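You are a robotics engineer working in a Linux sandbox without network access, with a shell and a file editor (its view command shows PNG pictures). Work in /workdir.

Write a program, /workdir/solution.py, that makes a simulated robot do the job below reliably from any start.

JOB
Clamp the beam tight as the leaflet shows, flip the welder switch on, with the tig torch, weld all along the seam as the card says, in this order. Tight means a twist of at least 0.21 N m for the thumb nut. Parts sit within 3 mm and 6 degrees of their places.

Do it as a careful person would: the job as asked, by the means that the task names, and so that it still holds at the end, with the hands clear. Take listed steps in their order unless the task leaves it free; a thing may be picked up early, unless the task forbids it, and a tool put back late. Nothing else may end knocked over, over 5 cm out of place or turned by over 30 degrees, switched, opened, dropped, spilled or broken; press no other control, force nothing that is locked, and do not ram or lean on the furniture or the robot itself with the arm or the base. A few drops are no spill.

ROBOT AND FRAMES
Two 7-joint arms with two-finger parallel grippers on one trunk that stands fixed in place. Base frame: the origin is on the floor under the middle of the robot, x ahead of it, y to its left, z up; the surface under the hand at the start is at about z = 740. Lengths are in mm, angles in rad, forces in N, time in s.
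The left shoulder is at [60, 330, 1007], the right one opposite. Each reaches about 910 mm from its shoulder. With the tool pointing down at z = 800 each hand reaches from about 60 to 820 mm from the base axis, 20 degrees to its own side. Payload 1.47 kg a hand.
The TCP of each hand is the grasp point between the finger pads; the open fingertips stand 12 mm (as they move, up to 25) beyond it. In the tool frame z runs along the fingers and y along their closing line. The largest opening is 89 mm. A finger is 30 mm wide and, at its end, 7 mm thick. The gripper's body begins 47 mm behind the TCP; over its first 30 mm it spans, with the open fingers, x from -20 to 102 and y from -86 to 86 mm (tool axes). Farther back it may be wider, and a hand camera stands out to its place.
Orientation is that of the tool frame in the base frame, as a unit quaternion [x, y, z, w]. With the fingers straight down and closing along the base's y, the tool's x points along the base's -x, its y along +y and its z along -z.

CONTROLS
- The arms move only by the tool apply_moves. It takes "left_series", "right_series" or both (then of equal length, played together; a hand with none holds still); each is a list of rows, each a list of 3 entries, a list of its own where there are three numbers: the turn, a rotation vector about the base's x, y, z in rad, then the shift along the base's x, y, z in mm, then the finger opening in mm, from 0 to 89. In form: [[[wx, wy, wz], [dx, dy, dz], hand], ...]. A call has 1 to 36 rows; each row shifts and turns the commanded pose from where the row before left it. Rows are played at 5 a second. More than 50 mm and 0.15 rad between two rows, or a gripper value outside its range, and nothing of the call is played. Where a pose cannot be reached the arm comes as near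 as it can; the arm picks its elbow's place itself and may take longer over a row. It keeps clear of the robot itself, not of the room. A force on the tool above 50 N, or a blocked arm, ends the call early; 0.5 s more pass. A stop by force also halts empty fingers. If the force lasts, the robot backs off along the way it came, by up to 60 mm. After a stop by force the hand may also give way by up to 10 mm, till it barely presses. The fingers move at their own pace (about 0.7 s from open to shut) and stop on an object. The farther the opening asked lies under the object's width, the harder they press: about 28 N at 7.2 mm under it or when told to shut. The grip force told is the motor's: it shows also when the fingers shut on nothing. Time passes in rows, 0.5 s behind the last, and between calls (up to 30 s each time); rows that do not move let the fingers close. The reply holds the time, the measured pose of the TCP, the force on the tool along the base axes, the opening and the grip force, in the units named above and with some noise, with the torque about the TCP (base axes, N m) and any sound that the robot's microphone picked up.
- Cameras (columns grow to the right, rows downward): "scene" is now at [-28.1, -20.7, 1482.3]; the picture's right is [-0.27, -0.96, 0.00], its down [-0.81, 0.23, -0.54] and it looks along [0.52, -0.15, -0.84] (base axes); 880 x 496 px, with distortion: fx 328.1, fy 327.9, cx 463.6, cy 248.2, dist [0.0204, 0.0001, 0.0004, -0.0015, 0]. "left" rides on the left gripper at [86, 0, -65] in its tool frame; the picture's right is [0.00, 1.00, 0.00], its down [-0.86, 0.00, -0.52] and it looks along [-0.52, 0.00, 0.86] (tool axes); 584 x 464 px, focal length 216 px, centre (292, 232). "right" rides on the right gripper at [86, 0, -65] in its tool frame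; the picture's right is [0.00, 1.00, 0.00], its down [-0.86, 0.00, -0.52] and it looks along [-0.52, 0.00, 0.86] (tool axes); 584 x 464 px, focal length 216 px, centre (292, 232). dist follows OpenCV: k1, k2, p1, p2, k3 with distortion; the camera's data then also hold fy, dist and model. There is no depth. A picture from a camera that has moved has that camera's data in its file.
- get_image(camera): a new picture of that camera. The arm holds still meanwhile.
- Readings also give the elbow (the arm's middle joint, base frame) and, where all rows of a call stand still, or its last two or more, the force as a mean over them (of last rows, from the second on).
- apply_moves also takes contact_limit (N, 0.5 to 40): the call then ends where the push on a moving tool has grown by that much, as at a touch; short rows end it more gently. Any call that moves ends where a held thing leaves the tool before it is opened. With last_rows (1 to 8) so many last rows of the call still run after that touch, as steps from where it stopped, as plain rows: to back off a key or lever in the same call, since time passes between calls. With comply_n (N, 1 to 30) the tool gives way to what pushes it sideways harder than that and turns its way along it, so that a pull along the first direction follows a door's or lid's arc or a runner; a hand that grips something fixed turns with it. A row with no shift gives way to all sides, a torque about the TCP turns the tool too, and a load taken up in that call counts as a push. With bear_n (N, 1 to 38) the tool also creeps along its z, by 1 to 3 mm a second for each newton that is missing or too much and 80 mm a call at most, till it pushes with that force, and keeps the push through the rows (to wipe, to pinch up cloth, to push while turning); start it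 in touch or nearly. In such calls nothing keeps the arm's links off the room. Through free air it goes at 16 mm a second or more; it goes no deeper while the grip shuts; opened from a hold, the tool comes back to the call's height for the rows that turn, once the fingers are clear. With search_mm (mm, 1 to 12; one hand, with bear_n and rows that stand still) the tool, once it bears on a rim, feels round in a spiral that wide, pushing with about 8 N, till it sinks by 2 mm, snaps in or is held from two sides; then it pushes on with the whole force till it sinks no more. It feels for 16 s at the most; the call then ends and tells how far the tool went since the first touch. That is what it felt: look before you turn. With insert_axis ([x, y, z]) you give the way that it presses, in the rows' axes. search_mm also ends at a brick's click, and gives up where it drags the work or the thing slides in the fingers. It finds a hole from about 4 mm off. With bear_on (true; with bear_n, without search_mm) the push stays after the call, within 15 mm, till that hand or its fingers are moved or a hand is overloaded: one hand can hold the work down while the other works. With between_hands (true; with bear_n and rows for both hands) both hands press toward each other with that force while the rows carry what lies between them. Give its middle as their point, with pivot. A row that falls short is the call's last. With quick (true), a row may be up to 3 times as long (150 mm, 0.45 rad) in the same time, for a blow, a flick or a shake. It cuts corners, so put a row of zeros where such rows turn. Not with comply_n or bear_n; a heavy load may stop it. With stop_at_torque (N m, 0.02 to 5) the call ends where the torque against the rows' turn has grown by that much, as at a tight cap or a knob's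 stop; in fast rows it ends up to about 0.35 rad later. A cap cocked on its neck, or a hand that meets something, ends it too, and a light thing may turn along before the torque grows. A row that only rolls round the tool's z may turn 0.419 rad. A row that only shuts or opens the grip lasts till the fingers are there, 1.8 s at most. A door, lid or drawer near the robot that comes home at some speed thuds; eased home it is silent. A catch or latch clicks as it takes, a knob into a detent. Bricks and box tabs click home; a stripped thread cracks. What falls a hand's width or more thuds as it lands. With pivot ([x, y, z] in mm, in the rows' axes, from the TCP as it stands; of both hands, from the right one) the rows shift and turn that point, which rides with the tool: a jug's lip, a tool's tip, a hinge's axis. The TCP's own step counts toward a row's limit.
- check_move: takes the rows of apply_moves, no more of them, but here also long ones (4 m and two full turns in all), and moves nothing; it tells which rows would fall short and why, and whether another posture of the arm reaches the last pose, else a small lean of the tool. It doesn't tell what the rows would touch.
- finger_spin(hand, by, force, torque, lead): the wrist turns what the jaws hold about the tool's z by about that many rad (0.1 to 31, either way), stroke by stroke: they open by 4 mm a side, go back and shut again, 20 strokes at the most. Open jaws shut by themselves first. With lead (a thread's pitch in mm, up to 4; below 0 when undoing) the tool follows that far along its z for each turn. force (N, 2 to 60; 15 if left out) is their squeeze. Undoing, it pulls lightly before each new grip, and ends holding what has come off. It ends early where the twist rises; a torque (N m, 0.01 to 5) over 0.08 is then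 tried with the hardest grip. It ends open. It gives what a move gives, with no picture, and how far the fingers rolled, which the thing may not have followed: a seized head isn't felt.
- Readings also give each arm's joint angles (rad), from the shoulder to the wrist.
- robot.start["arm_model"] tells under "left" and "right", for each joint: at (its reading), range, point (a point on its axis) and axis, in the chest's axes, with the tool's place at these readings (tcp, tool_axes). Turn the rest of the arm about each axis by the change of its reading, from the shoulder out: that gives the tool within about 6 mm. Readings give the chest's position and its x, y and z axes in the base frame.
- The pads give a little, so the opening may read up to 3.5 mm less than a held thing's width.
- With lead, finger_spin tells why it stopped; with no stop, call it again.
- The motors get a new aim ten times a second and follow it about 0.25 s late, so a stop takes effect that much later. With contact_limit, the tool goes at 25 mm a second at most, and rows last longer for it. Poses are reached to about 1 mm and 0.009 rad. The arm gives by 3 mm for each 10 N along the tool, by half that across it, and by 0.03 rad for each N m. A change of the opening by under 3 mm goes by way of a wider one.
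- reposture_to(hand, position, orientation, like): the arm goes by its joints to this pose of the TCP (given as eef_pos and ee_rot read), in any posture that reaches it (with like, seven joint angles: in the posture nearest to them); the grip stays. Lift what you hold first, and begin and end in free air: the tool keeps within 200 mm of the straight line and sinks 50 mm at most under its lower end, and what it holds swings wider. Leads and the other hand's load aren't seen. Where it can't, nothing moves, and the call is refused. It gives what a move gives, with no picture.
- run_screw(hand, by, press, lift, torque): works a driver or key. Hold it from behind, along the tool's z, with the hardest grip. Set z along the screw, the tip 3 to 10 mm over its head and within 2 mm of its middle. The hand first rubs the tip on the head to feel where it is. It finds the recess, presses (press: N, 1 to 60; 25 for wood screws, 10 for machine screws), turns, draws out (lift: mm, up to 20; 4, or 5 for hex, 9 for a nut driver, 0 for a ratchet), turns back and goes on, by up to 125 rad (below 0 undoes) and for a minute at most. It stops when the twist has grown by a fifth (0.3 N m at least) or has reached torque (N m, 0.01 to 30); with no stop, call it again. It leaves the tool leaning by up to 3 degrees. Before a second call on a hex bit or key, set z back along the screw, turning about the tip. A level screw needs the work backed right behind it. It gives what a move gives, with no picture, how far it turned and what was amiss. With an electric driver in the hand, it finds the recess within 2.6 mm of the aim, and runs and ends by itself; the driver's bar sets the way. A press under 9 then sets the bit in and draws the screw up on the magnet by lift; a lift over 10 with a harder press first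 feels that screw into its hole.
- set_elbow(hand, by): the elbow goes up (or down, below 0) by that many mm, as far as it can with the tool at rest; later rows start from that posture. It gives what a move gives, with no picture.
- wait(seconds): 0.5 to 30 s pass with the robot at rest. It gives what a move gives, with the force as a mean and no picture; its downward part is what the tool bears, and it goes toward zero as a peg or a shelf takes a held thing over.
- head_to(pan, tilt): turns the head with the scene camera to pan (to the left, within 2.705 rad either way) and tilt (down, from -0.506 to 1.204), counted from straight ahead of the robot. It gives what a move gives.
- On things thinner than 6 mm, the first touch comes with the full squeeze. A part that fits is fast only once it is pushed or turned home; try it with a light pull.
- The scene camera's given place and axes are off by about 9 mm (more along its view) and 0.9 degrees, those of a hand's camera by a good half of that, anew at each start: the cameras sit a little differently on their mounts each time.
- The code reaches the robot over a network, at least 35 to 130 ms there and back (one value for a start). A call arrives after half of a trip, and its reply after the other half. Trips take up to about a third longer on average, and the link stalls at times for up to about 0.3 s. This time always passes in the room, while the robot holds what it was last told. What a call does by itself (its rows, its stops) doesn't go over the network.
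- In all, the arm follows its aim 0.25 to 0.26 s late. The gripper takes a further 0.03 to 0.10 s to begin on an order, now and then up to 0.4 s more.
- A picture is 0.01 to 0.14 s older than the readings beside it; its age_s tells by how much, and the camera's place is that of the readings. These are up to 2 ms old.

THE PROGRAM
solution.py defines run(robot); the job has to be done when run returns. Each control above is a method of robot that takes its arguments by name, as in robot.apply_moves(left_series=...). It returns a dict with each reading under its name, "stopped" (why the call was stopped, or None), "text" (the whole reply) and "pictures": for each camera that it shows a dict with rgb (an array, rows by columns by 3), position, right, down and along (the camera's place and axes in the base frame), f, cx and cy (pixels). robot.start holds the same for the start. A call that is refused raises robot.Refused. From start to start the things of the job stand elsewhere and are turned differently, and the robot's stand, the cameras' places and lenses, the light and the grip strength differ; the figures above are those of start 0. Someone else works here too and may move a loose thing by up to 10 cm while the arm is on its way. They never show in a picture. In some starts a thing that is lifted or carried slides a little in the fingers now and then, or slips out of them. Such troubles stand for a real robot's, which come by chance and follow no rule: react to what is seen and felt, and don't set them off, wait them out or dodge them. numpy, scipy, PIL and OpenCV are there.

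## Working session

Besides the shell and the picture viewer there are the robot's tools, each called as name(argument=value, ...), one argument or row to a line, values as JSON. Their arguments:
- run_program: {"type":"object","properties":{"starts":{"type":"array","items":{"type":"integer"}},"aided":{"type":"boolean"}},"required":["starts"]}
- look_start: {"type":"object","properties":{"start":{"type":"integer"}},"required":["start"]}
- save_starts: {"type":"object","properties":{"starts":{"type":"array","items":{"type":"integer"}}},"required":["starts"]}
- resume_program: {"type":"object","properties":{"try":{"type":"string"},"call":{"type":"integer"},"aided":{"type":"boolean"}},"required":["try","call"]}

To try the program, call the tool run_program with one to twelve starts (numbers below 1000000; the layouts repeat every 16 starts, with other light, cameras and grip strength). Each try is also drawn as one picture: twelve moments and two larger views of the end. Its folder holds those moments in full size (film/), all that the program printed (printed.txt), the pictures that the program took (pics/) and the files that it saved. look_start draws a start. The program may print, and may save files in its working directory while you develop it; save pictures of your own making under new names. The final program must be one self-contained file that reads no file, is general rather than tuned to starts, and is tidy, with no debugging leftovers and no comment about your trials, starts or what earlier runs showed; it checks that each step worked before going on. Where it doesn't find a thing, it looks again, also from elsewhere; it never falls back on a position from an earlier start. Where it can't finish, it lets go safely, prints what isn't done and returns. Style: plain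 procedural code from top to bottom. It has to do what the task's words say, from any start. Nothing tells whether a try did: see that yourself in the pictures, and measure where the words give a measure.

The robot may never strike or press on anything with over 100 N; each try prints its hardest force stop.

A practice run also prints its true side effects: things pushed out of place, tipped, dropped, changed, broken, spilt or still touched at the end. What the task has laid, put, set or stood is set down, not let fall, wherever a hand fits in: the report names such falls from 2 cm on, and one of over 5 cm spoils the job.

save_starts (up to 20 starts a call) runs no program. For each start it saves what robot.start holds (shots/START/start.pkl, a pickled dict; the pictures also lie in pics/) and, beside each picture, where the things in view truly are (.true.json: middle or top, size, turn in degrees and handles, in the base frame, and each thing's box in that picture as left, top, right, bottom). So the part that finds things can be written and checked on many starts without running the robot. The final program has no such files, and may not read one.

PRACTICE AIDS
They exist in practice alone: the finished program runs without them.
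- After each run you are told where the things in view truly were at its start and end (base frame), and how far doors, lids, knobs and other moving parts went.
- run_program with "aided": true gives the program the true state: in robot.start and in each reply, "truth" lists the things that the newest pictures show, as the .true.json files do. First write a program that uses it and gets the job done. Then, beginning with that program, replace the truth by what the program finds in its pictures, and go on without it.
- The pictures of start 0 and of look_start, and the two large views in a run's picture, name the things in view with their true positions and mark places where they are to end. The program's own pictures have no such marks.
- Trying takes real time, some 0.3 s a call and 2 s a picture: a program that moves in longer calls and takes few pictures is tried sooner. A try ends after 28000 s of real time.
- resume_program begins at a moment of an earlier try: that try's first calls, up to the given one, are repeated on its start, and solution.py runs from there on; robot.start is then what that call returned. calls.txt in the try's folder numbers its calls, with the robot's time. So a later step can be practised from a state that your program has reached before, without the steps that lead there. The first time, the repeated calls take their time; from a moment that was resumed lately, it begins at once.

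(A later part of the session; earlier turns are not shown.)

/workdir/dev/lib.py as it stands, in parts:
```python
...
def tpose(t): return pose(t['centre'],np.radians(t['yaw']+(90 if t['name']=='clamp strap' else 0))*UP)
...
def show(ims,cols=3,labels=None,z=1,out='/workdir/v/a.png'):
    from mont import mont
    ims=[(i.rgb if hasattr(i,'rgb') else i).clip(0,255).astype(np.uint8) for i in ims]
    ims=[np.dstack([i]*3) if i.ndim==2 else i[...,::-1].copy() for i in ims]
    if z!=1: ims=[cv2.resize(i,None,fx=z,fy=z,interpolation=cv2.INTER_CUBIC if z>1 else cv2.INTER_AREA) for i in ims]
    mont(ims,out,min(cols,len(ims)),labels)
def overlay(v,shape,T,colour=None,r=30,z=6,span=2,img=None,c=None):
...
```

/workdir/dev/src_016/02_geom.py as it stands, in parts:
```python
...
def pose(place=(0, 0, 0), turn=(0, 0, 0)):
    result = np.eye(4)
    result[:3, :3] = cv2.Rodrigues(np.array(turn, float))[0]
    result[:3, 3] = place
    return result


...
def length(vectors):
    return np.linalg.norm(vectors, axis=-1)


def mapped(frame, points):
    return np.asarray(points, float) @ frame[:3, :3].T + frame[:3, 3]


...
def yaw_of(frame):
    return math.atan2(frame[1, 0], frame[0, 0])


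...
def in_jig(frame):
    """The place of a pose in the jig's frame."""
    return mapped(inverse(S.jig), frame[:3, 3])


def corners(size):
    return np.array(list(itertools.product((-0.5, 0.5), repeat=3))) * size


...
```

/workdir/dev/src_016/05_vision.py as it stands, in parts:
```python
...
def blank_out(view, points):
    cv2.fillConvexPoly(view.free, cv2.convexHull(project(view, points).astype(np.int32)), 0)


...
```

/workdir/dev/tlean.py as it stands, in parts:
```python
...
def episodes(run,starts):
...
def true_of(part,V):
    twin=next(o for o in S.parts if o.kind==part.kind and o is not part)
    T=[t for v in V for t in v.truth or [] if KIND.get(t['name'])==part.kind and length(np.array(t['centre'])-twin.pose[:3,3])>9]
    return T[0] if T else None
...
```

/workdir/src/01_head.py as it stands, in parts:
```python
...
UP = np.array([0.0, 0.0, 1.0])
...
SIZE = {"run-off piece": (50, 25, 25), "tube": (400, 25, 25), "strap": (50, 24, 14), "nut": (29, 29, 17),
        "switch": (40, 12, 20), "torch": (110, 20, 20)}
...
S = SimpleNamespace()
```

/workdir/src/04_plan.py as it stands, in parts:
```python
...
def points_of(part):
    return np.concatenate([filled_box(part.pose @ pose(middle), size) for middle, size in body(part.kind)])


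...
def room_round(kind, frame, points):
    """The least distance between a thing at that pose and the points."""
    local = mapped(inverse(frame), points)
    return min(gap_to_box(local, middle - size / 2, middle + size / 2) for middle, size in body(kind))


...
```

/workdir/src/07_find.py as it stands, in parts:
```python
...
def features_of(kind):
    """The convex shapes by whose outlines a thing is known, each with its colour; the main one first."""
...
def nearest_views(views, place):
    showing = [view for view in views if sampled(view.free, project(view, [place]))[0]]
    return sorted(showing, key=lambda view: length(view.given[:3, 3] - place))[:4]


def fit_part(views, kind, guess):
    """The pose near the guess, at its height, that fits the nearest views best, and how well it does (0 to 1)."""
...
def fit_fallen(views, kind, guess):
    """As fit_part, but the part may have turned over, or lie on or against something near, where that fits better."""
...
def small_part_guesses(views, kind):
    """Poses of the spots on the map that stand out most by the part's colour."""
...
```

```bash
cd /workdir && cat src/08*.py
```

```text
# ---------------------------------------------------------------- choosing a grasp

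def grasps(kind, lie=UNTURNED):
    """Ways to hold a thing from above and across, as poses of the tool in its frame, and what each costs.

    The lie is a turn in the thing's frame that tells which way is above (z) and which across (y).
    """
    _, breadth, height = np.abs(SIZE[kind] @ lie[:3, :3])
    pad = filled_box(pose((finger_length(breadth) - 10) * UP), (30, 0, 20), 1.0)
    offsets = {"tube": (-23, 23), "strap": (0, -5, 5)}.get(kind, (0,))
    frames, costs = [], []
    for pitch, offset in itertools.product(np.radians(range(-50, 51, 10)), offsets):
        frame = pose(turn=(0, pitch, 0)) @ FINGERS_DOWN
        x, _, z = mapped(frame, pad).T
        top = z.min() + GRIP_DEPTH[kind]
        frames.append(lie @ shifted(frame, (offset - x[z <= top].mean(), 0, height / 2 - top)))
        costs.append(abs(pitch) + 3 * pitch ** 2 + abs(offset) / 30)
    return np.array(frames), np.array(costs)


def stand_ins(kind, frame, leeway):
    """Poses that serve for the given one, by the part's symmetry or a turn within the leeway, and their costs."""
    yaws = np.radians(range(0, 360, 30 if kind == "nut" else 180))
    changes = list(itertools.product(yaws, (0, -0.5, 0.5, -1, 1) if any(leeway) else (0,)))
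    frames = [frame @ pose(turn=yaw * UP) @ pose(turn=share * np.array(leeway)) for yaw, share in changes]
    return np.array(frames), np.array([3 + 3 * abs(share) if share else 0 for _, share in changes])


def rate_grasps(hand, frames, holds, opening, points, room):
    """The cost and the hand's winding for each grasp (rows) of the part at each pose (columns)."""
    goals = (frames @ holds[:, None]).reshape(-1, 4, 4)
    windings = winding(hand, goals, postures(hand, goals)[0][:, 6])
    return pose_costs(hand, goals, opening, points, room).reshape(len(holds), -1), windings.reshape(len(holds), -1)


def plan_move(part, source, target, lie=UNTURNED):
    """The cheapest way for one hand to take the part from the source pose to the target pose."""
    kind, points, plans = part.kind, obstacles(part), []
    (holds, hold_costs), breadth = grasps(kind, lie), abs(SIZE[kind] @ lie[:3, 1])
    sources, source_costs = stand_ins(kind, source, (0, 0, 0.4 * (kind in ("run-off piece", "strap"))))
    targets, target_costs = stand_ins(kind, target, (0.26 * (kind == "tube"), 0, 0))
    for hand in HANDS:
        leaving, winding_after = rate_grasps(hand, targets, holds, breadth + 7, points, 3)
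        for margin in (22, 10) if np.isfinite(leaving).any() else ():
            taking, winding_before = rate_grasps(hand, sources, holds, breadth + margin, points, 8)
            spin = np.abs(winding_after[:, None] - winding_before[..., None])
            costs = (hold_costs[:, None, None] + (taking + source_costs)[..., None] + (leaving + target_costs)[:, None]
                     + 0.15 * spin + 30 * (spin > 2) * (kind == "tube") + (margin < 22) + 0.7 * S.parked[hand])
            h, s, t = np.unravel_index(costs.argmin(), costs.shape)
            plans.append(SimpleNamespace(part=part, hand=hand, grasp=holds[h], source=sources[s], target=targets[t],
                                         opening=breadth + margin, cost=costs.min(), purpose="seat"))
    return min(plans, key=lambda plan: plan.cost, default=SimpleNamespace(cost=math.inf))


def tilts_left(kind, lie):
    """The tilts at which a part that was taken in that lie can be set down, as the hand turns it by a quarter at most.

    From these it falls flat, save that a nut which lies upside down is first stood on its rim.
    """
    if lie[2, 2] > 0.5 or kind in ("run-off piece", "tube"):
        return [inverse(lie)]
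    if lie[2, 2] > -0.5:
        return [pose(turn=angle * np.cross(lie[:3, 2], UP)) for angle in ((0.1, 0.3) if kind == "nut" else (0.2, 0.75))]
    return [pose(turn=angle * lie[:3, 1]) for angle in ((1.65, -1.65) if kind == "nut" else (math.pi,))]


def plan_rescue(part):
    """A move that takes a fallen part as it lies and sets it down where it first lay."""
    size, plans = SIZE[part.kind], []
    lies = [pose(turn=turn) for turn in Rotation.create_group("O").as_rotvec()]
    for lie in sorted(lies, key=lambda lie: -(part.pose @ lie)[2, 2])[:4]:
        tilts = tilts_left(part.kind, lie) if abs(size @ lie[:3, 1]) < WIDE_OPEN else []
        for tilt, quarters in itertools.product(tilts, range(1 if part.kind == "tube" else 4)):
            spot = part.first_pose @ pose(turn=quarters * math.pi / 2 * UP) @ tilt
            spot[2, 3] += 5 + S.jig[2, 3] - mapped(spot, corners(size))[:, 2].min()
            plans.append(plan_move(part, part.pose, spot, lie))
    best = min(plans, key=lambda plan: plan.cost)
    best.purpose = "rescue"
    return best


def plan_next_move(part, target):
    """A move to the target; where that is awkward or the part lies askew, one to a spot from which it is easy."""
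    is_tube = part.kind == "tube"
    if part.pose[2, 2] < 0.995 or is_tube and in_jig(part.pose)[2] > 15:
        return plan_rescue(part)
    best = plan_move(part, part.pose, target)
    for y, yaw in itertools.product((-168, -62, 62, 168), (0, math.pi / 2)) if best.cost > 8 and not is_tube else ():
        spot = on_jig(0, y, ground_height(0, y) + SIZE[part.kind][2] / 2, yaw)
        plan = plan_move(part, part.pose, spot)
        plan.purpose = "regrasp"
        plan.cost += 3 + (plan_move(part, spot, target).cost if plan.cost < best.cost else 0)
        best = min(best, plan, key=lambda option: option.cost)
    return best if best.cost < math.inf else plan_rescue(part)


# ---------------------------------------------------------------- taking, carrying and letting go

def backed_off(frame):
    return frame @ pose(-55 * UP)


def breadth_held(plan):
    return abs(SIZE[plan.part.kind] @ plan.grasp[:3, 1])


def holding(plan):
    return abs(width(plan.hand) - breadth_held(plan)) < 4


def close_on(plan):
    """From just above it, put the fingers round the thing and shut them. True if they hold it."""
    hand, goal = plan.hand, plan.source @ plan.grasp
    play(hand, [goal @ pose(-28 * UP)], step=15)
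    if play(hand, [goal], step=4, contact_limit=6):
        grip(hand, 0)
        if holding(plan):
            S.held = plan
            return True
        grip(hand, plan.opening)
    play(hand, [backed_off(goal)], step=15)
    return False


def take(plan):
    """Go to the thing, see that it is still there, and grip it. True if the hand holds it.

    A tube is too long and shiny to be judged from close by; it is weighed in the hand instead.
    """
    hand, part = plan.hand, plan.part
    if not travel(hand, backed_off(plan.source @ plan.grasp), plan.opening):
        return False
    if part.kind != "tube" and part.pose[2, 2] > 0.9:
        seen, score = fit_part([look(hand)], part.kind, part.pose)
        shift, turn = step_between(part.pose, seen)
        if score < 0.45 or length(shift) > 8 or length(turn) > 0.15:
            return False
        plan.source, part.pose = stepped(plan.source, shift, turn), seen
    return close_on(plan)


def balanced(plan):
    """Whether the held tube's weight hangs where its middle is thought to be."""
    torque = np.mean([command("wait", seconds=0.5)[plan.hand + "_wrist_torque"] for _ in range(4)], 0)
    middle = tool(plan.hand)[:3, 3] + 1000 * np.cross(torque, UP) / TUBE_WEIGHT
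    return holding(plan) and abs((middle - held_pose(plan)[:3, 3]) @ held_pose(plan)[:3, 0]) < 9


def carry(plan, goal):
    """Carry the held thing to above that pose, no higher than the way needs. True if it got there."""
    hand, kind, points = plan.hand, plan.part.kind, obstacles(plan.part)

    def clear(frame):
        held = frame @ inverse(plan.grasp)
        return (mapped(held, corners(SIZE[kind]))[:, 2].min() > S.jig[2, 3] + 35
                and room_round(kind, held, points) > 9 and clearance(frame, width(hand), points) > 9)

    way = np.array([S.aim[hand]] + way_between(hand, S.aim[hand], goal @ plan.grasp))
    for frame in way:
        while not clear(frame):
            frame[2, 3] += 3
    way[:, 2, 3] = maximum_filter1d(way[:, 2, 3], 3)
    arrived = play(hand, way[:1], step=12) and play(hand, way[1:])
    return holding(plan) and (arrived or not S.now["stopped"] and play(hand, way[-1:]))


def held_pose(plan):
    return tool(plan.hand) @ inverse(plan.grasp)


def let_go(plan):
    """Open the fingers a little and draw the hand back."""
    plan.part.pose, S.held = held_pose(plan), None
    grip(plan.hand, breadth_held(plan) + 7)
    play(plan.hand, [backed_off(S.aim[plan.hand])], step=14)


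# ---------------------------------------------------------------- seating the parts

def lower(plan, start, slack):
    """Feel the part down from that high over its target, searching round where it lands short. True once it is down."""
    hand, goal = plan.hand, plan.target @ plan.grasp
    play(hand, [shifted(goal, start * UP)], step=5, contact_limit=6)
    for _ in range(4):
        feel(hand, (goal[2, 3] - S.aim[hand][2, 3] - 9) * UP, 5, speed=10)
        if tool(hand)[2, 3] - goal[2, 3] < slack or not holding(plan):
            return holding(plan)
        command("apply_moves", **{hand + "_series": [row(0 * UP, 0 * UP, 0)] * 2},
                bear_n=6, search_mm=4, insert_axis=[0, 0, -1])
        S.aim[hand] = tool(hand)
        play(hand, [shifted(S.aim[hand], 2.5 * UP)])
    return False


def seat_run_off_piece(plan):
    """Down between the locators, then out against the end stop, which leaves the tubes all the room there is."""
    outward = S.jig[:3, 1] * np.sign(in_jig(plan.target)[1])
    plan.target = shifted(plan.target, -2 * outward)
    if not lower(plan, 17, 7):
        return False
    play(plan.hand, [shifted(S.aim[plan.hand], 1.5 * UP)])
    feel(plan.hand, 14 * outward, 3, speed=4)
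    feel(plan.hand, -3 * UP, 3, speed=4)
    return True


def seat_tube(plan):
    """One end first, against its run-off piece; then level, over to the far side, and down."""
    hand, side, across = plan.hand, SIDE[plan.hand], S.jig[:3, 0]
    toward_end = side * S.jig[:3, 1]
    level = shifted(plan.target, 5 * UP - 3 * across)
    raised_middle = shifted(level, (52.5 - in_jig(level)[2]) * UP - 8 * toward_end)
    slanted = stepped(raised_middle, 0 * UP, -0.07 * side * across) @ plan.grasp
    above = shifted(slanted, (S.aim[hand][2, 3] - slanted[2, 3]) * UP)
    if not balanced(plan) or not play(hand, [above, slanted], step=5, turn_step=0.025, contact_limit=5):
        return False
    if not feel(hand, 20 * toward_end, 2.5, speed=6):
        return False
    level = shifted(level, ((S.aim[hand] - slanted)[:3, 3] @ toward_end - 9.6) * toward_end)
    play(hand, [level @ plan.grasp], step=3, turn_step=0.01, contact_limit=8)
    if feel(hand, 6 * across, 3, speed=4):
        play(hand, [shifted(S.aim[hand], -0.4 * across)])
    feel(hand, (plan.target[2, 3] - held_pose(plan)[2, 3] - 5) * UP, 6)
    return held_pose(plan)[2, 3] - plan.target[2, 3] < 7


def seat(plan):
    """Put the held part on its target. True if it went all the way down."""
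    kind = plan.part.kind
    if plan.purpose != "seat":
        return lower(plan, 5, 8)
    if kind == "run-off piece":
        return seat_run_off_piece(plan)
    if kind == "tube":
        return seat_tube(plan)
    return lower(plan, STUD_TOP + 3 - in_jig(plan.target)[2] + SIZE[kind][2] / 2, 4.5 if kind == "nut" else 8)


def tube_lies_home(plan):
    """Press on the tube's middle with the fingertips: its top must be at the beam's height."""
    hand, over = plan.hand, plan.target @ plan.grasp
    tips = mapped(over, corners((30, 16, 0)) + finger_length(2) * UP)
    touching = shifted(over, (S.jig[2, 3] + BEAM_TOP - tips[:, 2].min()) * UP)
    grip(hand, 2)
    touched = play(hand, [shifted(touching, 28 * UP)], step=15) and feel(hand, -37 * UP, 5, speed=12)
    home = touched and abs(tool(hand)[2, 3] - touching[2, 3]) < 4
    play(hand, [shifted(S.aim[hand], 5 * UP), backed_off(touching)], step=20)
    return home


def lies_home(plan, place):
    """Whether the part that was let go is seen, or felt, to be in its place."""
    kind = plan.part.kind
    if kind == "tube":
        return tube_lies_home(plan)
    seen, score = fit_part([look(plan.hand)], kind, place)
    shift, turn = step_between(place, seen)
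    return score > 0.4 and length(shift) < 2.8 and length(turn) < math.radians(5)


# ---------------------------------------------------------------- parts that have gone astray

def put_back(plan):
    """Set a part that can't be seated down where it lay, so that it can be taken afresh."""
    if holding(plan) and carry(plan, plan.source):
        feel(plan.hand, (plan.source[2, 3] - held_pose(plan)[2, 3] - 9) * UP, 5, speed=15)
    let_go(plan)


def press_on(part, spot, pull=0 * UP):
    """Set the shut fingertips on the part near that spot, and drag them by the pull. Returns the height felt."""
    points, goals, costs = obstacles(part), [], []
    for heading, pitch in itertools.product(np.radians(range(0, 360, 30)), (0, -0.3, 0.3, -0.6, 0.6)):
        frame = pose(spot, (yaw_of(part.pose) + heading) * UP) @ pose(turn=(0, pitch, 0)) @ FINGERS_DOWN
        goals.append(frame @ pose((15 * np.sign(pitch), 0, -finger_length(2))))
        costs.append(4 * abs(pitch) + 0.5 * abs(math.cos(heading)))
    costs = np.array([pose_costs(hand, goals, 2, points, 6) + pose_costs(hand, pose(pull) @ goals, 2, points, 6)
                      + costs + 0.7 * S.parked[hand] for hand in HANDS])
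    hand, goal = HANDS[costs.min(1).argmin()], goals[costs.min(0).argmin()]
    if costs.min() == math.inf or not travel(hand, shifted(goal, 42 * UP), 2):
        raise RuntimeError(f"a {part.kind} is out of reach")
    touched = feel(hand, -60 * UP, 4, speed=12)
    height = spot[2] - S.jig[2, 3] + tool(hand)[2, 3] - goal[2, 3]
    if touched and pull.any():
        play(hand, [shifted(S.aim[hand], pull)], step=2, bear_n=5, contact_limit=15)
        S.aim[hand] = tool(hand)
    play(hand, [shifted(S.aim[hand], 50 * UP)], step=15)
    return height


def drag_clear(part):
    """Drag a part that the fingers can't get round the way that gives it most room."""
    middle, points = part.pose[:3, 3], obstacles(part)
    standing = points[points[:, 2] > points_of(part)[:, 2].min() + 4]

    def gain(pull):
        rooms = [room_round(part.kind, shifted(part.pose, share * pull), standing) for share in (0.2, 0.4, 0.7, 1)]
        return np.minimum(rooms, 20).sum() + 100 * on_bench(middle + 2 * pull) - length(middle + pull - S.chest) / 20

    press_on(part, middle + min(SIZE[part.kind][1:]) / 2 * UP, max(ring(35, 0), key=gain))


def work_tube_home(tube, place):
    """Bring a second tube that has fallen on its gap down into it. True once it is felt to lie there.

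    With one end up on a run-off piece it is dragged toward the other; wedged on an edge, it is twisted square.
    """
    for _ in range(4):
        right, left = (press_on(tube, mapped(place, (x, 7, 25))) - BEAM_TOP for x in (-70, 70))
        if min(right, left) < -3 or max(right, left) < 3:
            return min(right, left) > -3
        if abs(right - left) > 4:
            press_on(tube, mapped(place, (45, 7, 25)), 20 * np.sign(right - left) * place[:3, 0])
            continue
        plan = plan_move(tube, place @ pose((55, 3, 5), (-0.7, 0, 0)), place @ pose((55, 0, 12)))
        if left > 11 or plan.cost == math.inf or not take(plan):
            return False
        play(plan.hand, [plan.target @ plan.grasp], turn_step=0.04, contact_limit=20)
        let_go(plan)
    return False


# ---------------------------------------------------------------- laying the parts in

def install(kind, place, release_height=0.0):
    """Bring the handier of the loose parts of that kind to its place, letting go that high over it."""
    target, misses = shifted(place, release_height * UP), 0
    loose = [part for part in S.parts if part.kind == kind and not part.done]
    part = min(loose, key=lambda one: plan_move(one, one.pose, target).cost + length((one.pose - place)[:3, 3]) / 200)
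    for _ in range(12):
        plan = plan_next_move(part, target)
        if plan.cost == math.inf or misses == 2:
            drag_clear(part)
            misses = 0
        elif not take(plan):
            misses += 1
        elif not (carry(plan, plan.target) and seat(plan)):
            put_back(plan)
            misses = 0
        else:
            let_go(plan)
            misses = 0
            if plan.purpose == "seat" and lies_home(plan, place):
                break
            if plan.purpose == "regrasp":
                part.pose = plan.target
                continue
        if release_height and length((part.pose - place)[:2, 3]) < 60 and work_tube_home(part, place):
            break
        find_again(part)
    else:
        raise RuntimeError(f"a {kind} won't go into its place")
    part.pose, part.done = place, True


def lay_in_parts():
    """The parts in the leaflet's order. The second tube leaves no room for a finger, so it slides down the last bit."""
    for y in (-213.4, 213.4):
        install("run-off piece", on_jig(0, y, 24.5))
    install("tube", on_jig(13.0, 0, 24.5, math.pi / 2))
    install("tube", on_jig(-12.4, 0, 24.5, math.pi / 2), GRIP_DEPTH["tube"] + 0.5)
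    for x in (STUD_X, -STUD_X):
        install("strap", on_jig(x, 0, STRAP_TOP - SIZE["strap"][2] / 2))
    for x in (STUD_X, -STUD_X):
        install("nut", on_jig(x, 0, THREAD_START + SIZE["nut"][2] / 2))
```

```bash
cd /workdir && cat dev/lib.py dev/log.py dev/dv.py lg
```

```text
import glob,pickle,json,time,sys
exec(''.join(open(f).read()+'\n\n' for f in sorted(glob.glob('/workdir/src/[0-9]*.py'))))
np.set_printoptions(precision=2,suppress=True,linewidth=200)
def start(s):
    st=pickle.load(open(f'/workdir/shots/{s}/start.pkl','rb')); begin(SimpleNamespace(start=st)); return st
def truths(s):
    T={}
    for f in glob.glob(f'/workdir/shots/{s}/pics/*.true.json'):
        d=json.load(open(f)); d=d if isinstance(d,list) else d.get('things',d)
        for t in d: T[(t['name'],tuple(t['centre']))]=t
    return list(T.values())
KIND={'clamp strap':'strap','long box tube':'tube','run-off piece':'run-off piece','thumb nut':'nut'}
def tpose(t): return pose(t['centre'],np.radians(t['yaw']+(90 if t['name']=='clamp strap' else 0))*UP)
def rundir(r): return '/workdir/runs/%03d_start%d'%r
def loadv(r,n):
    d=pickle.load(open(f'{rundir(r)}/v{n:03d}.pkl','rb'))
    if not hasattr(S,'now'): start(r[1]%16)
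    S.jig=d['jig']; S.mount=d['mount']; S.now=dict(S.now); S.now[d['camera']+'_grip_width']=d['width']
    g=d['given']; S.now[d['camera']+'_eef_pos']=d.get('tool',g)[:3,3]; v=make_view(d['camera'],dict(rgb=cv2.imdecode(d['rgb'],1),f=d['focal'],cx=d['centre'][0]+.5,cy=d['centre'][1]+.5,right=g[:3,0],down=g[:3,1],along=g[:3,2],position=g[:3,3]))
    v.d=d; v.n=n; v.truth=d['truth']; return v
def nviews(r): return len(glob.glob(rundir(r)+'/v???.pkl'))
def show(ims,cols=3,labels=None,z=1,out='/workdir/v/a.png'):
    from mont import mont
    ims=[(i.rgb if hasattr(i,'rgb') else i).clip(0,255).astype(np.uint8) for i in ims]
    ims=[np.dstack([i]*3) if i.ndim==2 else i[...,::-1].copy() for i in ims]
    if z!=1: ims=[cv2.resize(i,None,fx=z,fy=z,interpolation=cv2.INTER_CUBIC if z>1 else cv2.INTER_AREA) for i in ims]
    mont(ims,out,min(cols,len(ims)),labels)
def overlay(v,shape,T,colour=None,r=30,z=6,span=2,img=None,c=None):
    c=(project(v,T[:3,3]) if c is None else np.array(c)).round().astype(int); im=cv2.getRectSubPix((v.rgb if img is None else img).clip(0,255).astype(np.uint8),(2*r+1,2*r+1),(float(c[0]),float(c[1])))
    im=cv2.resize(im,None,fx=z,fy=z,interpolation=cv2.INTER_NEAREST if z>3 else cv2.INTER_CUBIC); f=lambda p:tuple(((p-c+r+.5)*z).astype(int).tolist())
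    if shape is not None:
        P,N=outline(v,shape,T) if not isinstance(shape,tuple) else shape
        for p in project(v,mapped(T,P)): cv2.circle(im,f(p),1,(0,255,255),-1)
        if colour:
            for p in edges_near(v,P,N,T,colour,span)[2]: cv2.circle(im,f(p),1,(255,255,0),-1)
    return im
def world(s):
    """S filled in from the truth of a saved start"""
    start(s); T=[]
    for k in [x for x in list(range(32))+[44,60,76,92] if x%16==s%16]:
        for t in truths(k):
            if not any(t['name']==u['name'] and length(np.array(t['centre'])-u['centre'])<15 for u in T): T.append(t)
    j=[t for t in T if t['name']=='beam jig'][0]; set_jig(pose([*j['centre'][:2],740]))
    S.parts=[SimpleNamespace(kind=KIND[t['name']],pose=tpose(t),done=False) for t in T if t['name'] in KIND]
    for p in S.parts: p.pose[2,3]=740+SIZE[p.kind][2]/2
    set_switch(on_jig(-65,-440,48)); set_torch(on_jig(-78,-325,76,np.pi))
    S.parked={'left':False,'right':True}
def recs(r):
    f=open(rundir(r)+'/rec.pkl','rb'); R=[]
    while True:
        try: R.append(pickle.load(f))
        except EOFError: return R
def rtool(r,h): return pose(r[h+'_eef_pos'],Rotation.from_quat(r[h+'_ee_rot']).as_rotvec())
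def tjig(s): return pose([*[t for t in truths(s%16) if t['name']=='beam jig'][0]['centre'][:2],740])
def tnear(truth,kind,p):
    T=[t for t in truth or [] if KIND.get(t['name'],'torch' if t['name']=='tig torch' else '')==kind]
    return min(T,key=lambda t:length(np.array(t['centre'])-p)) if T else None
def setparts(v):
    S.parts=[SimpleNamespace(**p) for p in v.d['parts']]; set_jig(v.d['jig'])
    for p in list(S.parts):
        if p.kind=='torch': S.parts.remove(p); set_torch(p.pose)
        if p.kind=='switch': S.parts.remove(p); set_switch(shifted(p.pose,-10*UP))
def stacks(r): return [(n,pickle.load(open(f'{rundir(r)}/v{n:03d}.pkl','rb'))['stack']) for n in range(nviews(r))]
import pickle as _pk, time as _tm, traceback as _tb
np.set_printoptions(precision=2, suppress=True, linewidth=200)
D = SimpleNamespace(n=0, depth=0, truth=None, stack=[], log=None, rec=None)
def _s(v):
    if isinstance(v, np.ndarray) and v.shape == (4, 4):
        w = Rotation.from_matrix(v[:3, :3]).as_euler('ZYX', degrees=True) if v[2, 2] > 0 else np.degrees(np.r_[lean_and_heading(v)[1], lean_and_heading(v)[0][:2]])
        return '<%.1f %.1f %.1f|%.1f %.1f %.1f>' % (*(in_jig(v) if abs(v[2, 3]) > 400 else v[:3, 3]), *w)
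    if isinstance(v, np.ndarray): return str(v) if v.size < 12 else 'arr'
    if isinstance(v, (float, np.floating)): return '%.2f' % v
    if isinstance(v, SimpleNamespace):
        return 'V%s' % getattr(v, 'n', '') if hasattr(v, 'rgb') else '{' + ' '.join(_s(x) for k, x in vars(v).items() if k in ('kind', 'pose', 'hand', 'take', 'leave', 'cost', 'score')) + '}'
    if isinstance(v, (list, tuple)): return '[' + ' '.join(_s(x) for x in v[:9]) + (' ..]' if len(v) > 9 else ']')
    return 'fn' if callable(v) else str(v)
def say(*a): print('%6.1f' % S.now['time'], ' ' * D.depth, *[_s(x) for x in a], flush=True, file=D.log)
def _trace(name):
    f = globals().get(name)
    if not f: return
    def g(*a, **k):
        D.depth += 1; D.stack.append(name); t = _tm.process_time()
        try: r = f(*a, **k)
        finally: D.depth -= 1; D.stack.pop()
        t = _tm.process_time() - t
        say(name, *a, '->', r, '(cpu %.1f)' % t if t > 1.5 else '')
        return r
    globals()[name] = g
_make_view = make_view
def make_view(camera, picture):
    v = _make_view(camera, picture); v.n = D.n; D.n += 1
    d = dict(vars(v)); d['rgb'] = cv2.imencode('.png', v.rgb.astype(np.uint8))[1]; d['free'] = None
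    d.update(width=width(camera) if camera in HANDS else 0, truth=D.truth, jig=S.jig, mount=dict(S.mount), stack=list(D.stack), time=S.now['time'],
             parts=[{k: x for k, x in vars(p).items() if not isinstance(x, SimpleNamespace)} for p in S.parts])
    _pk.dump(d, open('v%03d.pkl' % v.n, 'wb'))
    return v
class _Spy:
    def __init__(s, r): s.r = r; s.start = r.start; s.Refused = r.Refused; D.truth = r.start.get('truth'); s.n = 0
    def __getattr__(s, name):
        def g(**k):
            s.n += 1
            if S.now['time'] > LIMIT: raise KeyError('time limit')
            try: r = getattr(s.r, name)(**k)
            except s.Refused as e:
                say('REFUSED', name, str(e)[:200]); raise
            D.truth = r.get('truth', D.truth)
            if name != 'get_image':
                hp = getattr(S, 'held', None)
                _pk.dump(dict(n=s.n, name=name, k=k, stack=list(D.stack), held=hp and (hp.part.kind, hp.hand, hp.grasp), aim=dict(S.aim), r={x: y for x, y in r.items() if x not in ('pictures', 'text')}), D.rec); D.rec.flush()
                ex = [l.split('; the commanded')[0].replace('the force on the tool changed by as much as was asked', 'CONTACT')[:170] for l in r['text'].split('\n') if not l.startswith(('left_', 'right_', 'chest', 'head', 'time', 'left joints', 'right joints'))]
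                h = k.get('hand') or ('left' if 'left_series' in k else 'right')
                if ex and name != 'check_move': print('%6.1f' % r['time'], ' ' * D.depth, '#%d' % s.n, ex, 'F', r[h + '_wrist_force'], 'T', r[h + '_wrist_torque'], 'w', r[h + '_grip_width'], 'at', np.array(r[h + '_eef_pos']) - S.jig[:3, 3], *(('q', np.array(r[h + '_joint angles'])) if 'CONTACT' not in str(ex) else ()), flush=True, file=D.log)
            return r
        return g
_run = run
def run(robot):
    t = _tm.time(); D.log = open('log.txt', 'w'); D.rec = open('rec.pkl', 'wb')
    for name in TRACE.split(): _trace(name)
    try: (globals().get('trial') or _run)(_Spy(robot))
    except Exception: print(_tb.format_exc())
    print('END robot time', S.now['time'], 'calls', S.robot.n, 'views', D.n, 'real', round(_tm.time() - t), 'wall', _tm.strftime('%H:%M:%S'))
LIMIT = 1600
TRACE = 'fit_mounts_and_jig find_switch find_torch find_pair find_again plan_next_move take close_on balanced torch_slide press_on drag_clear work_tube_home find_torch_again put_back carry lower seat lies_home plan_strokes tighten switch_heading plan_weld run_bead put_torch_back unwelded_stretches'
from lib import *
# dv.py run [(start,time,(x,y))...]: first two find_again views after that time, cropped round the place
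run=int(sys.argv[1]); ims=[];lab=[]; r=int(sys.argv[3]) if len(sys.argv)>3 else 70
for s,t,p in eval(sys.argv[2]):
    k=0
    for n,st in stacks((run,s)):
        if 'find_again' in st:
            v=loadv((run,s),n)
            if v.d['time']>t and k<2:
                k+=1; ims.append(overlay(v,None,on_jig(*p,20),r=r,z=max(1,round(190/r)))); lab.append('%d v%d'%(s,n))
show(ims,4,lab)cat: lg: No such file or directory
```

```bash
cd /workdir/dev && cat > t3.py <<'E'
import lib
from tlean import *
for run,s0,n0 in eval(sys.argv[1]):
  for s,part,V in episodes(run,[s0]):
    if V[0].n!=n0: continue
    t=true_of(part,V); T=tpose(t); kind=part.kind
    twin=next(o for o in S.parts if o.kind==kind and o is not part)
    print('EP',s,n0,len(V),'true',in_jig(T).round(),t['yaw'],'last',in_jig(part.pose).round())
    for k in range(1,min(len(V),4)+1):
        blank_out(V[k-1], mapped(twin.pose, corners(SIZE[kind])))
        if k<2: continue
        views=V[:k]
        others = np.concatenate([*S.fixtures.values(), *(points_of(p) for p in S.parts if p.done or p.kind != kind)])
        for g in [pose(part.pose[:3,3],yaw_of(part.pose)*UP)]+small_part_guesses(views,kind):
            if length(g[:3,3]-T[:3,3])>60: continue
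            f,sc=fit_fallen(views,kind,g); f0,s0_=fit_part(views,kind,g)
            print(' ',k,'guess',in_jig(g).round(),'flat',in_jig(f0).round(),'%.2f'%s0_,'room %.1f'%room_round(kind,f0,others),'fallen',in_jig(f).round(),'%.2f'%sc,len(nearest_views(views,g[:3,3])))
    break
E
python3 t3.py '[(22,3,18),(22,9,27),(22,0,23),(22,9,18)]'; cat ../src/06*.py
```

```text
EP 3 18 12 true [   1. -208.   24.] 0.0 last [   1. -213.   50.]
  2 guess [   1. -213.   50.] flat [   4. -214.   50.] 0.37 room 13.1 fallen [   1. -212.   29.] 0.48 2
  3 guess [   1. -213.   50.] flat [   4. -214.   50.] 0.37 room 13.1 fallen [   1. -212.   29.] 0.48 2
  4 guess [   1. -213.   50.] flat [  -1. -210.   50.] 0.35 room 13.2 fallen [  -1. -210.   50.] 0.35 3
EP 9 27 9 true [-48. -63.  24.] -176.0 last [-63. -37.  24.]
  2 guess [-63. -37.  24.] flat [-71. -37.  24.] 0.27 room 0.0 fallen [-71. -37.  24.] 0.27 2
  3 guess [-63. -37.  24.] flat [-70. -37.  24.] 0.28 room 0.0 fallen [-70. -37.  24.] 0.28 3
  4 guess [-63. -37.  24.] flat [-71. -39.  24.] 0.20 room 0.0 fallen [-71. -39.  24.] 0.20 4
EP 0 23 3 true [ 26. 293.  12.] -162.0 last [  2. 214.  50.]
  2 guess [ 32. 284.  12.] flat [ 32. 286.  12.] 0.22 room 5.5 fallen [ 26. 290.  19.] 0.55 2
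  3 guess [ 27. 292.  12.] flat [ 26. 293.  12.] 0.93 room 10.7 fallen [ 26. 293.  12.] 0.93 3
EP 9 18 3 true [-64. -38.  24.] -176.0 last [ -20. -159.   50.]
  2 guess [-67. -34.  12.] flat [-70. -31.  12.] 0.37 room -12.0 fallen [-66. -39.  27.] 0.45 2
  3 guess [-54. -25.  12.] flat [-53. -18.  12.] 0.33 room -12.0 fallen [-53. -18.  12.] 0.00 3
  3 guess [-65. -36.  24.] flat [-64. -37.  24.] 0.69 room 0.0 fallen [-64. -37.  24.] 0.69 3
  3 guess [-50. -25.  24.] flat [-50. -23.  24.] 0.51 room -6.1 fallen [-50. -23.  24.] 0.00 3
# ---------------------------------------------------------------- the jig and the cameras

def match_locators(view):
    """The jig pose that puts most locators on blue patches of the view, and how many it does."""
    patches = on_level(view, blobs(mask_of(view, "blue"), 6), 20)[:, :2]
    patches = patches[length(patches) < 1300]
    best, pattern = (0, S.jig), np.array(LOCATORS)[:, :2]
    for yaw in np.radians(np.arange(-90, 90, 1.5)) if len(patches) else ():
        spread = pattern @ pose(turn=yaw * UP)[:2, :2].T
        middles = (patches[:, None] - spread).reshape(-1, 2)
        misses = length(middles[:, None, None] + spread[:, None] - patches).min(2)
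        scores = (1 - (misses / 16) ** 2).clip(0).sum(1)
        if scores.max() > best[0]:
            best = scores.max(), pose([*middles[scores.argmax()], BENCH_HEIGHT], yaw * UP)
    return best


def best_match(views):
    return max((match_locators(view) for view in views), key=lambda match: match[0])


def find_jig():
    """Find the jig roughly, in the first pictures or else with the arms aside and the head turned."""
    score, jig = best_match([make_view(camera, picture) for camera, picture in S.now["pictures"].items()])
    for pan in (0, 0.5, -0.5):
        if score > 5.5:
            break
        park("left")
        park("right")
        command("head_to", pan=pan, tilt=0.95)
        score, jig = match_locators(make_view("scene", S.robot.get_image(camera="scene")["pictures"]["scene"]))
    if score <= 5.5:
        raise RuntimeError("the jig isn't in sight")
    set_jig(jig)


def set_jig(jig):
    """Take that pose for the jig, and keep the hands off it and off the leaflet and card that lean back behind it."""
    S.jig = jig
    boxes = [((0, 0, PLATE_TOP), (144, 490, 0))] + [((x, y, 23), (2 * a - 2, 2 * b - 2, 3)) for x, y, a, b in LOCATORS]
    for side in (-1, 1):
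        boxes += [((side * STUD_X, 0, 45), (7, 7, 40)), ((side * 62, 0, 31), (12, 37, 22))]
    for z in range(0, 270, 18):
        boxes += [((205 + 0.75 * z, 355, z), (0, 440, 0)), ((236 + 0.75 * z, -60, z), (0, 320, 0))]
    S.fixtures["jig"] = np.concatenate([filled_box(on_jig(*middle), size) for middle, size in boxes])


def locator_shapes():
    levels = ((PLATE_TOP, 0), (22.3, 0), (25, 2.2))
    return [np.array([(x + i * (a - chamfer), y + j * (b - chamfer), z) for z, chamfer in levels
                      for i in (-1, 1) for j in (-1, 1)]) for x, y, a, b in LOCATORS]


def fit_mounts_and_jig(views):
    """Fit the cameras' seats on the hands and the jig's pose to the locators. Returns the error in pixels."""
    shapes, rough = locator_shapes(), best_match(views[:4])[1]
    spreads = np.array([8, 8, 8, 0.02, 0.02, 0.02] * 2 + [30, 30, 0.1, 2])

    def adopt(values):
        for hand, seat in zip(HANDS, values[:12].reshape(2, 2, 3)):
            S.mount[hand] = pose(*seat)
        return rough @ pose((values[12], values[13], 0), values[14] * UP)

    def patch_errors(values, pairs):
        jig = adopt(values)
        return np.concatenate([project(view, mapped(jig, point)) - patch for view, point, patch in pairs] + [values / spreads])

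    def outline_errors(values, found):
        jig, widening = adopt(values), values[15]
        return np.concatenate([edge_errors(view, edges, jig) - widening for view, edges in found] + [values / spreads])

    values = np.zeros(len(spreads))
    for reach in (24, 10):
        jig, pairs = adopt(values), []
        for view in views:
            patches = blobs(mask_of(view, "blue"), 25)
            for patch, place in zip(patches, on_level(view, patches, 19)):
                point = min((shape.mean(0) for shape in shapes), key=lambda middle: length(mapped(jig, middle) - place))
                if length(mapped(jig, point) - place) < reach:
                    pairs.append((view, point, patch))
        if sum(view.camera == views[-1].camera for view, _, _ in pairs) < 10:
            return math.inf
        values = least_squares(patch_errors, values, args=(pairs,), loss="soft_l1", x_scale=spreads).x
    for span in (3, 1.5):
        jig, found = adopt(values), []
        for view in views:
            mask_gripper(view)
            points, normals = (np.concatenate(part) for part in zip(*(outline(view, shape, jig) for shape in shapes)))
            found.append((view, edges_near(view, points, normals, jig, "blue", span)))
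        result = least_squares(outline_errors, values, args=(found,), loss="soft_l1", f_scale=0.3, x_scale=spreads)
        values = result.x
    set_jig(adopt(values))
    return np.median(np.abs(result.fun))


def calibrate(hand, views):
    """Add views of this hand's half of the jig from all round, which fix the jig's pose and the camera's seat."""
    side, quarter = SIDE[hand], SIDE[hand] * math.pi / 2
    first = ((0, 190, 240, 0), (-70, 290, 290, -quarter), (0, 165, 135, -quarter),
             (130 * side, 60, 310, math.pi), (0, 60, 240, quarter), (0, 165, 135, quarter))
    further = ((0, 200, 260, math.pi), (0, 80, 260, 0), (0, 160, 300, quarter))
    for stations in (first, further):
        for x, y, distance, heading in stations:
            views += look_at(hand, on_jig(x, side * y, 20)[:3, 3], distance, yaw_of(S.jig) + heading)
        if sum(view.camera == hand for view in views) >= 4 and fit_mounts_and_jig(views) < 0.4:
            return
    raise RuntimeError(f"the {hand} camera's pictures of the jig don't agree")
```

```bash
cd /workdir/dev && cat > t4.py <<'E'
from tlean import *
ims=[];lab=[]
for run,s0,n0 in eval(sys.argv[1]):
  for s,part,V in episodes(run,[s0]):
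    if V[0].n!=n0: continue
    t=true_of(part,V); T=tpose(t)
    for v in V[:4]:
        ims.append(overlay(v,features_of(part.kind)[0][0],T,r=60,z=3)); lab.append('%d v%d'%(s,v.n))
    break
show(ims,4,lab)
E
python3 t4.py '[(22,3,18),(22,9,27),(22,9,18)]'; ./lg 22 3 170 | grep -n -E 'find_again|DROP|plan_next' | head -12;  ./lg 22 9 170 | grep -n -E 'find_again|DROP|plan_next|drag' | head -12
```

```text
9:  86.7  plan_next_move {run-off piece <-125.7 182.8 12.5|162.3>} <-0.0 -213.4 24.5|-0.0> ->  
12: 110.1   DROP run-off piece 27 27 <1.2 -212.8 50.1|-0.1 0.1 -0.3>
15: 198.7  find_again {run-off piece <1.2 -208.1 24.5|-0.5>} -> None (cpu 26.1)
16: 198.7  plan_next_move {run-off piece <1.2 -208.1 24.5|-0.5>} <-0.0 -213.4 24.5|-0.0> ->  
25: 226.5  plan_next_move {run-off piece <6.9 391.8 12.5|73.5>} <0.0 213.4 24.5|-0.0> ->  
28: 242.1   DROP run-off piece 4 10 <1.3 231.4 51.6|-172.8 0.1 -0.2>
31: 251.3  find_again {run-off piece <6.7 313.4 12.5|40.1>} -> None (cpu 1.5)
32: 251.3  plan_next_move {run-off piece <6.7 313.4 12.5|40.1>} <0.0 213.4 24.5|-0.0> ->  
42: 279.0  plan_next_move {tube <-131.4 -56.6 12.5|-82.9>} <13.0 -0.0 24.5|90.0> ->  
45: 292.9   DROP tube 4 6 <12.9 -0.4 66.2|90.2 0.1 -0.2>
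48: 307.9  find_again {tube <10.5 -19.0 37.8|-85.5 -5.0 -0.0>} -> None 
49: 307.9  plan_next_move {tube <10.5 -19.0 37.8|-85.5 -5.0 -0.0>} <13.0 -0.0 24.5|90.0> ->  
9:  78.3  plan_next_move {run-off piece <-155.5 229.9 12.5|16.6>} <0.0 -213.4 24.5|-0.0> ->  
12: 107.8   DROP run-off piece 9 16 <-19.9 -159.2 49.7|-177.7 -0.1 -0.1>
15: 128.9  find_again {run-off piece <-64.1 -37.0 24.5|4.2>} -> None (cpu 3.2)
16: 128.9  plan_next_move {run-off piece <-64.1 -37.0 24.5|4.2>} <0.0 -213.4 24.5|-0.0> ->  (cpu 5.4)
20: 153.4  find_again {run-off piece <-63.6 -37.4 24.5|3.9>} -> None 
21: 153.4  plan_next_move {run-off piece <-63.6 -37.4 24.5|3.9>} <0.0 -213.4 24.5|-0.0> ->  (cpu 5.5)
25: 177.0  find_again {run-off piece <-63.5 -37.5 24.5|3.9>} -> None 
26: 177.0  plan_next_move {run-off piece <-63.5 -37.5 24.5|3.9>} <0.0 -213.4 24.5|-0.0> ->  (cpu 5.8)
30: 196.7  drag_clear {run-off piece <-63.5 -37.5 24.5|3.9>} -> None 
32: 266.2  find_again {run-off piece <-47.7 -63.0 24.5|3.5>} -> None (cpu 16.6)
33: 266.2  plan_next_move {run-off piece <-47.7 -63.0 24.5|3.5>} <0.0 -213.4 24.5|-0.0> ->  
43: 294.0  plan_next_move {run-off piece <-113.2 475.4 12.5|13.2>} <-0.0 213.4 24.5|-0.0> ->  
```

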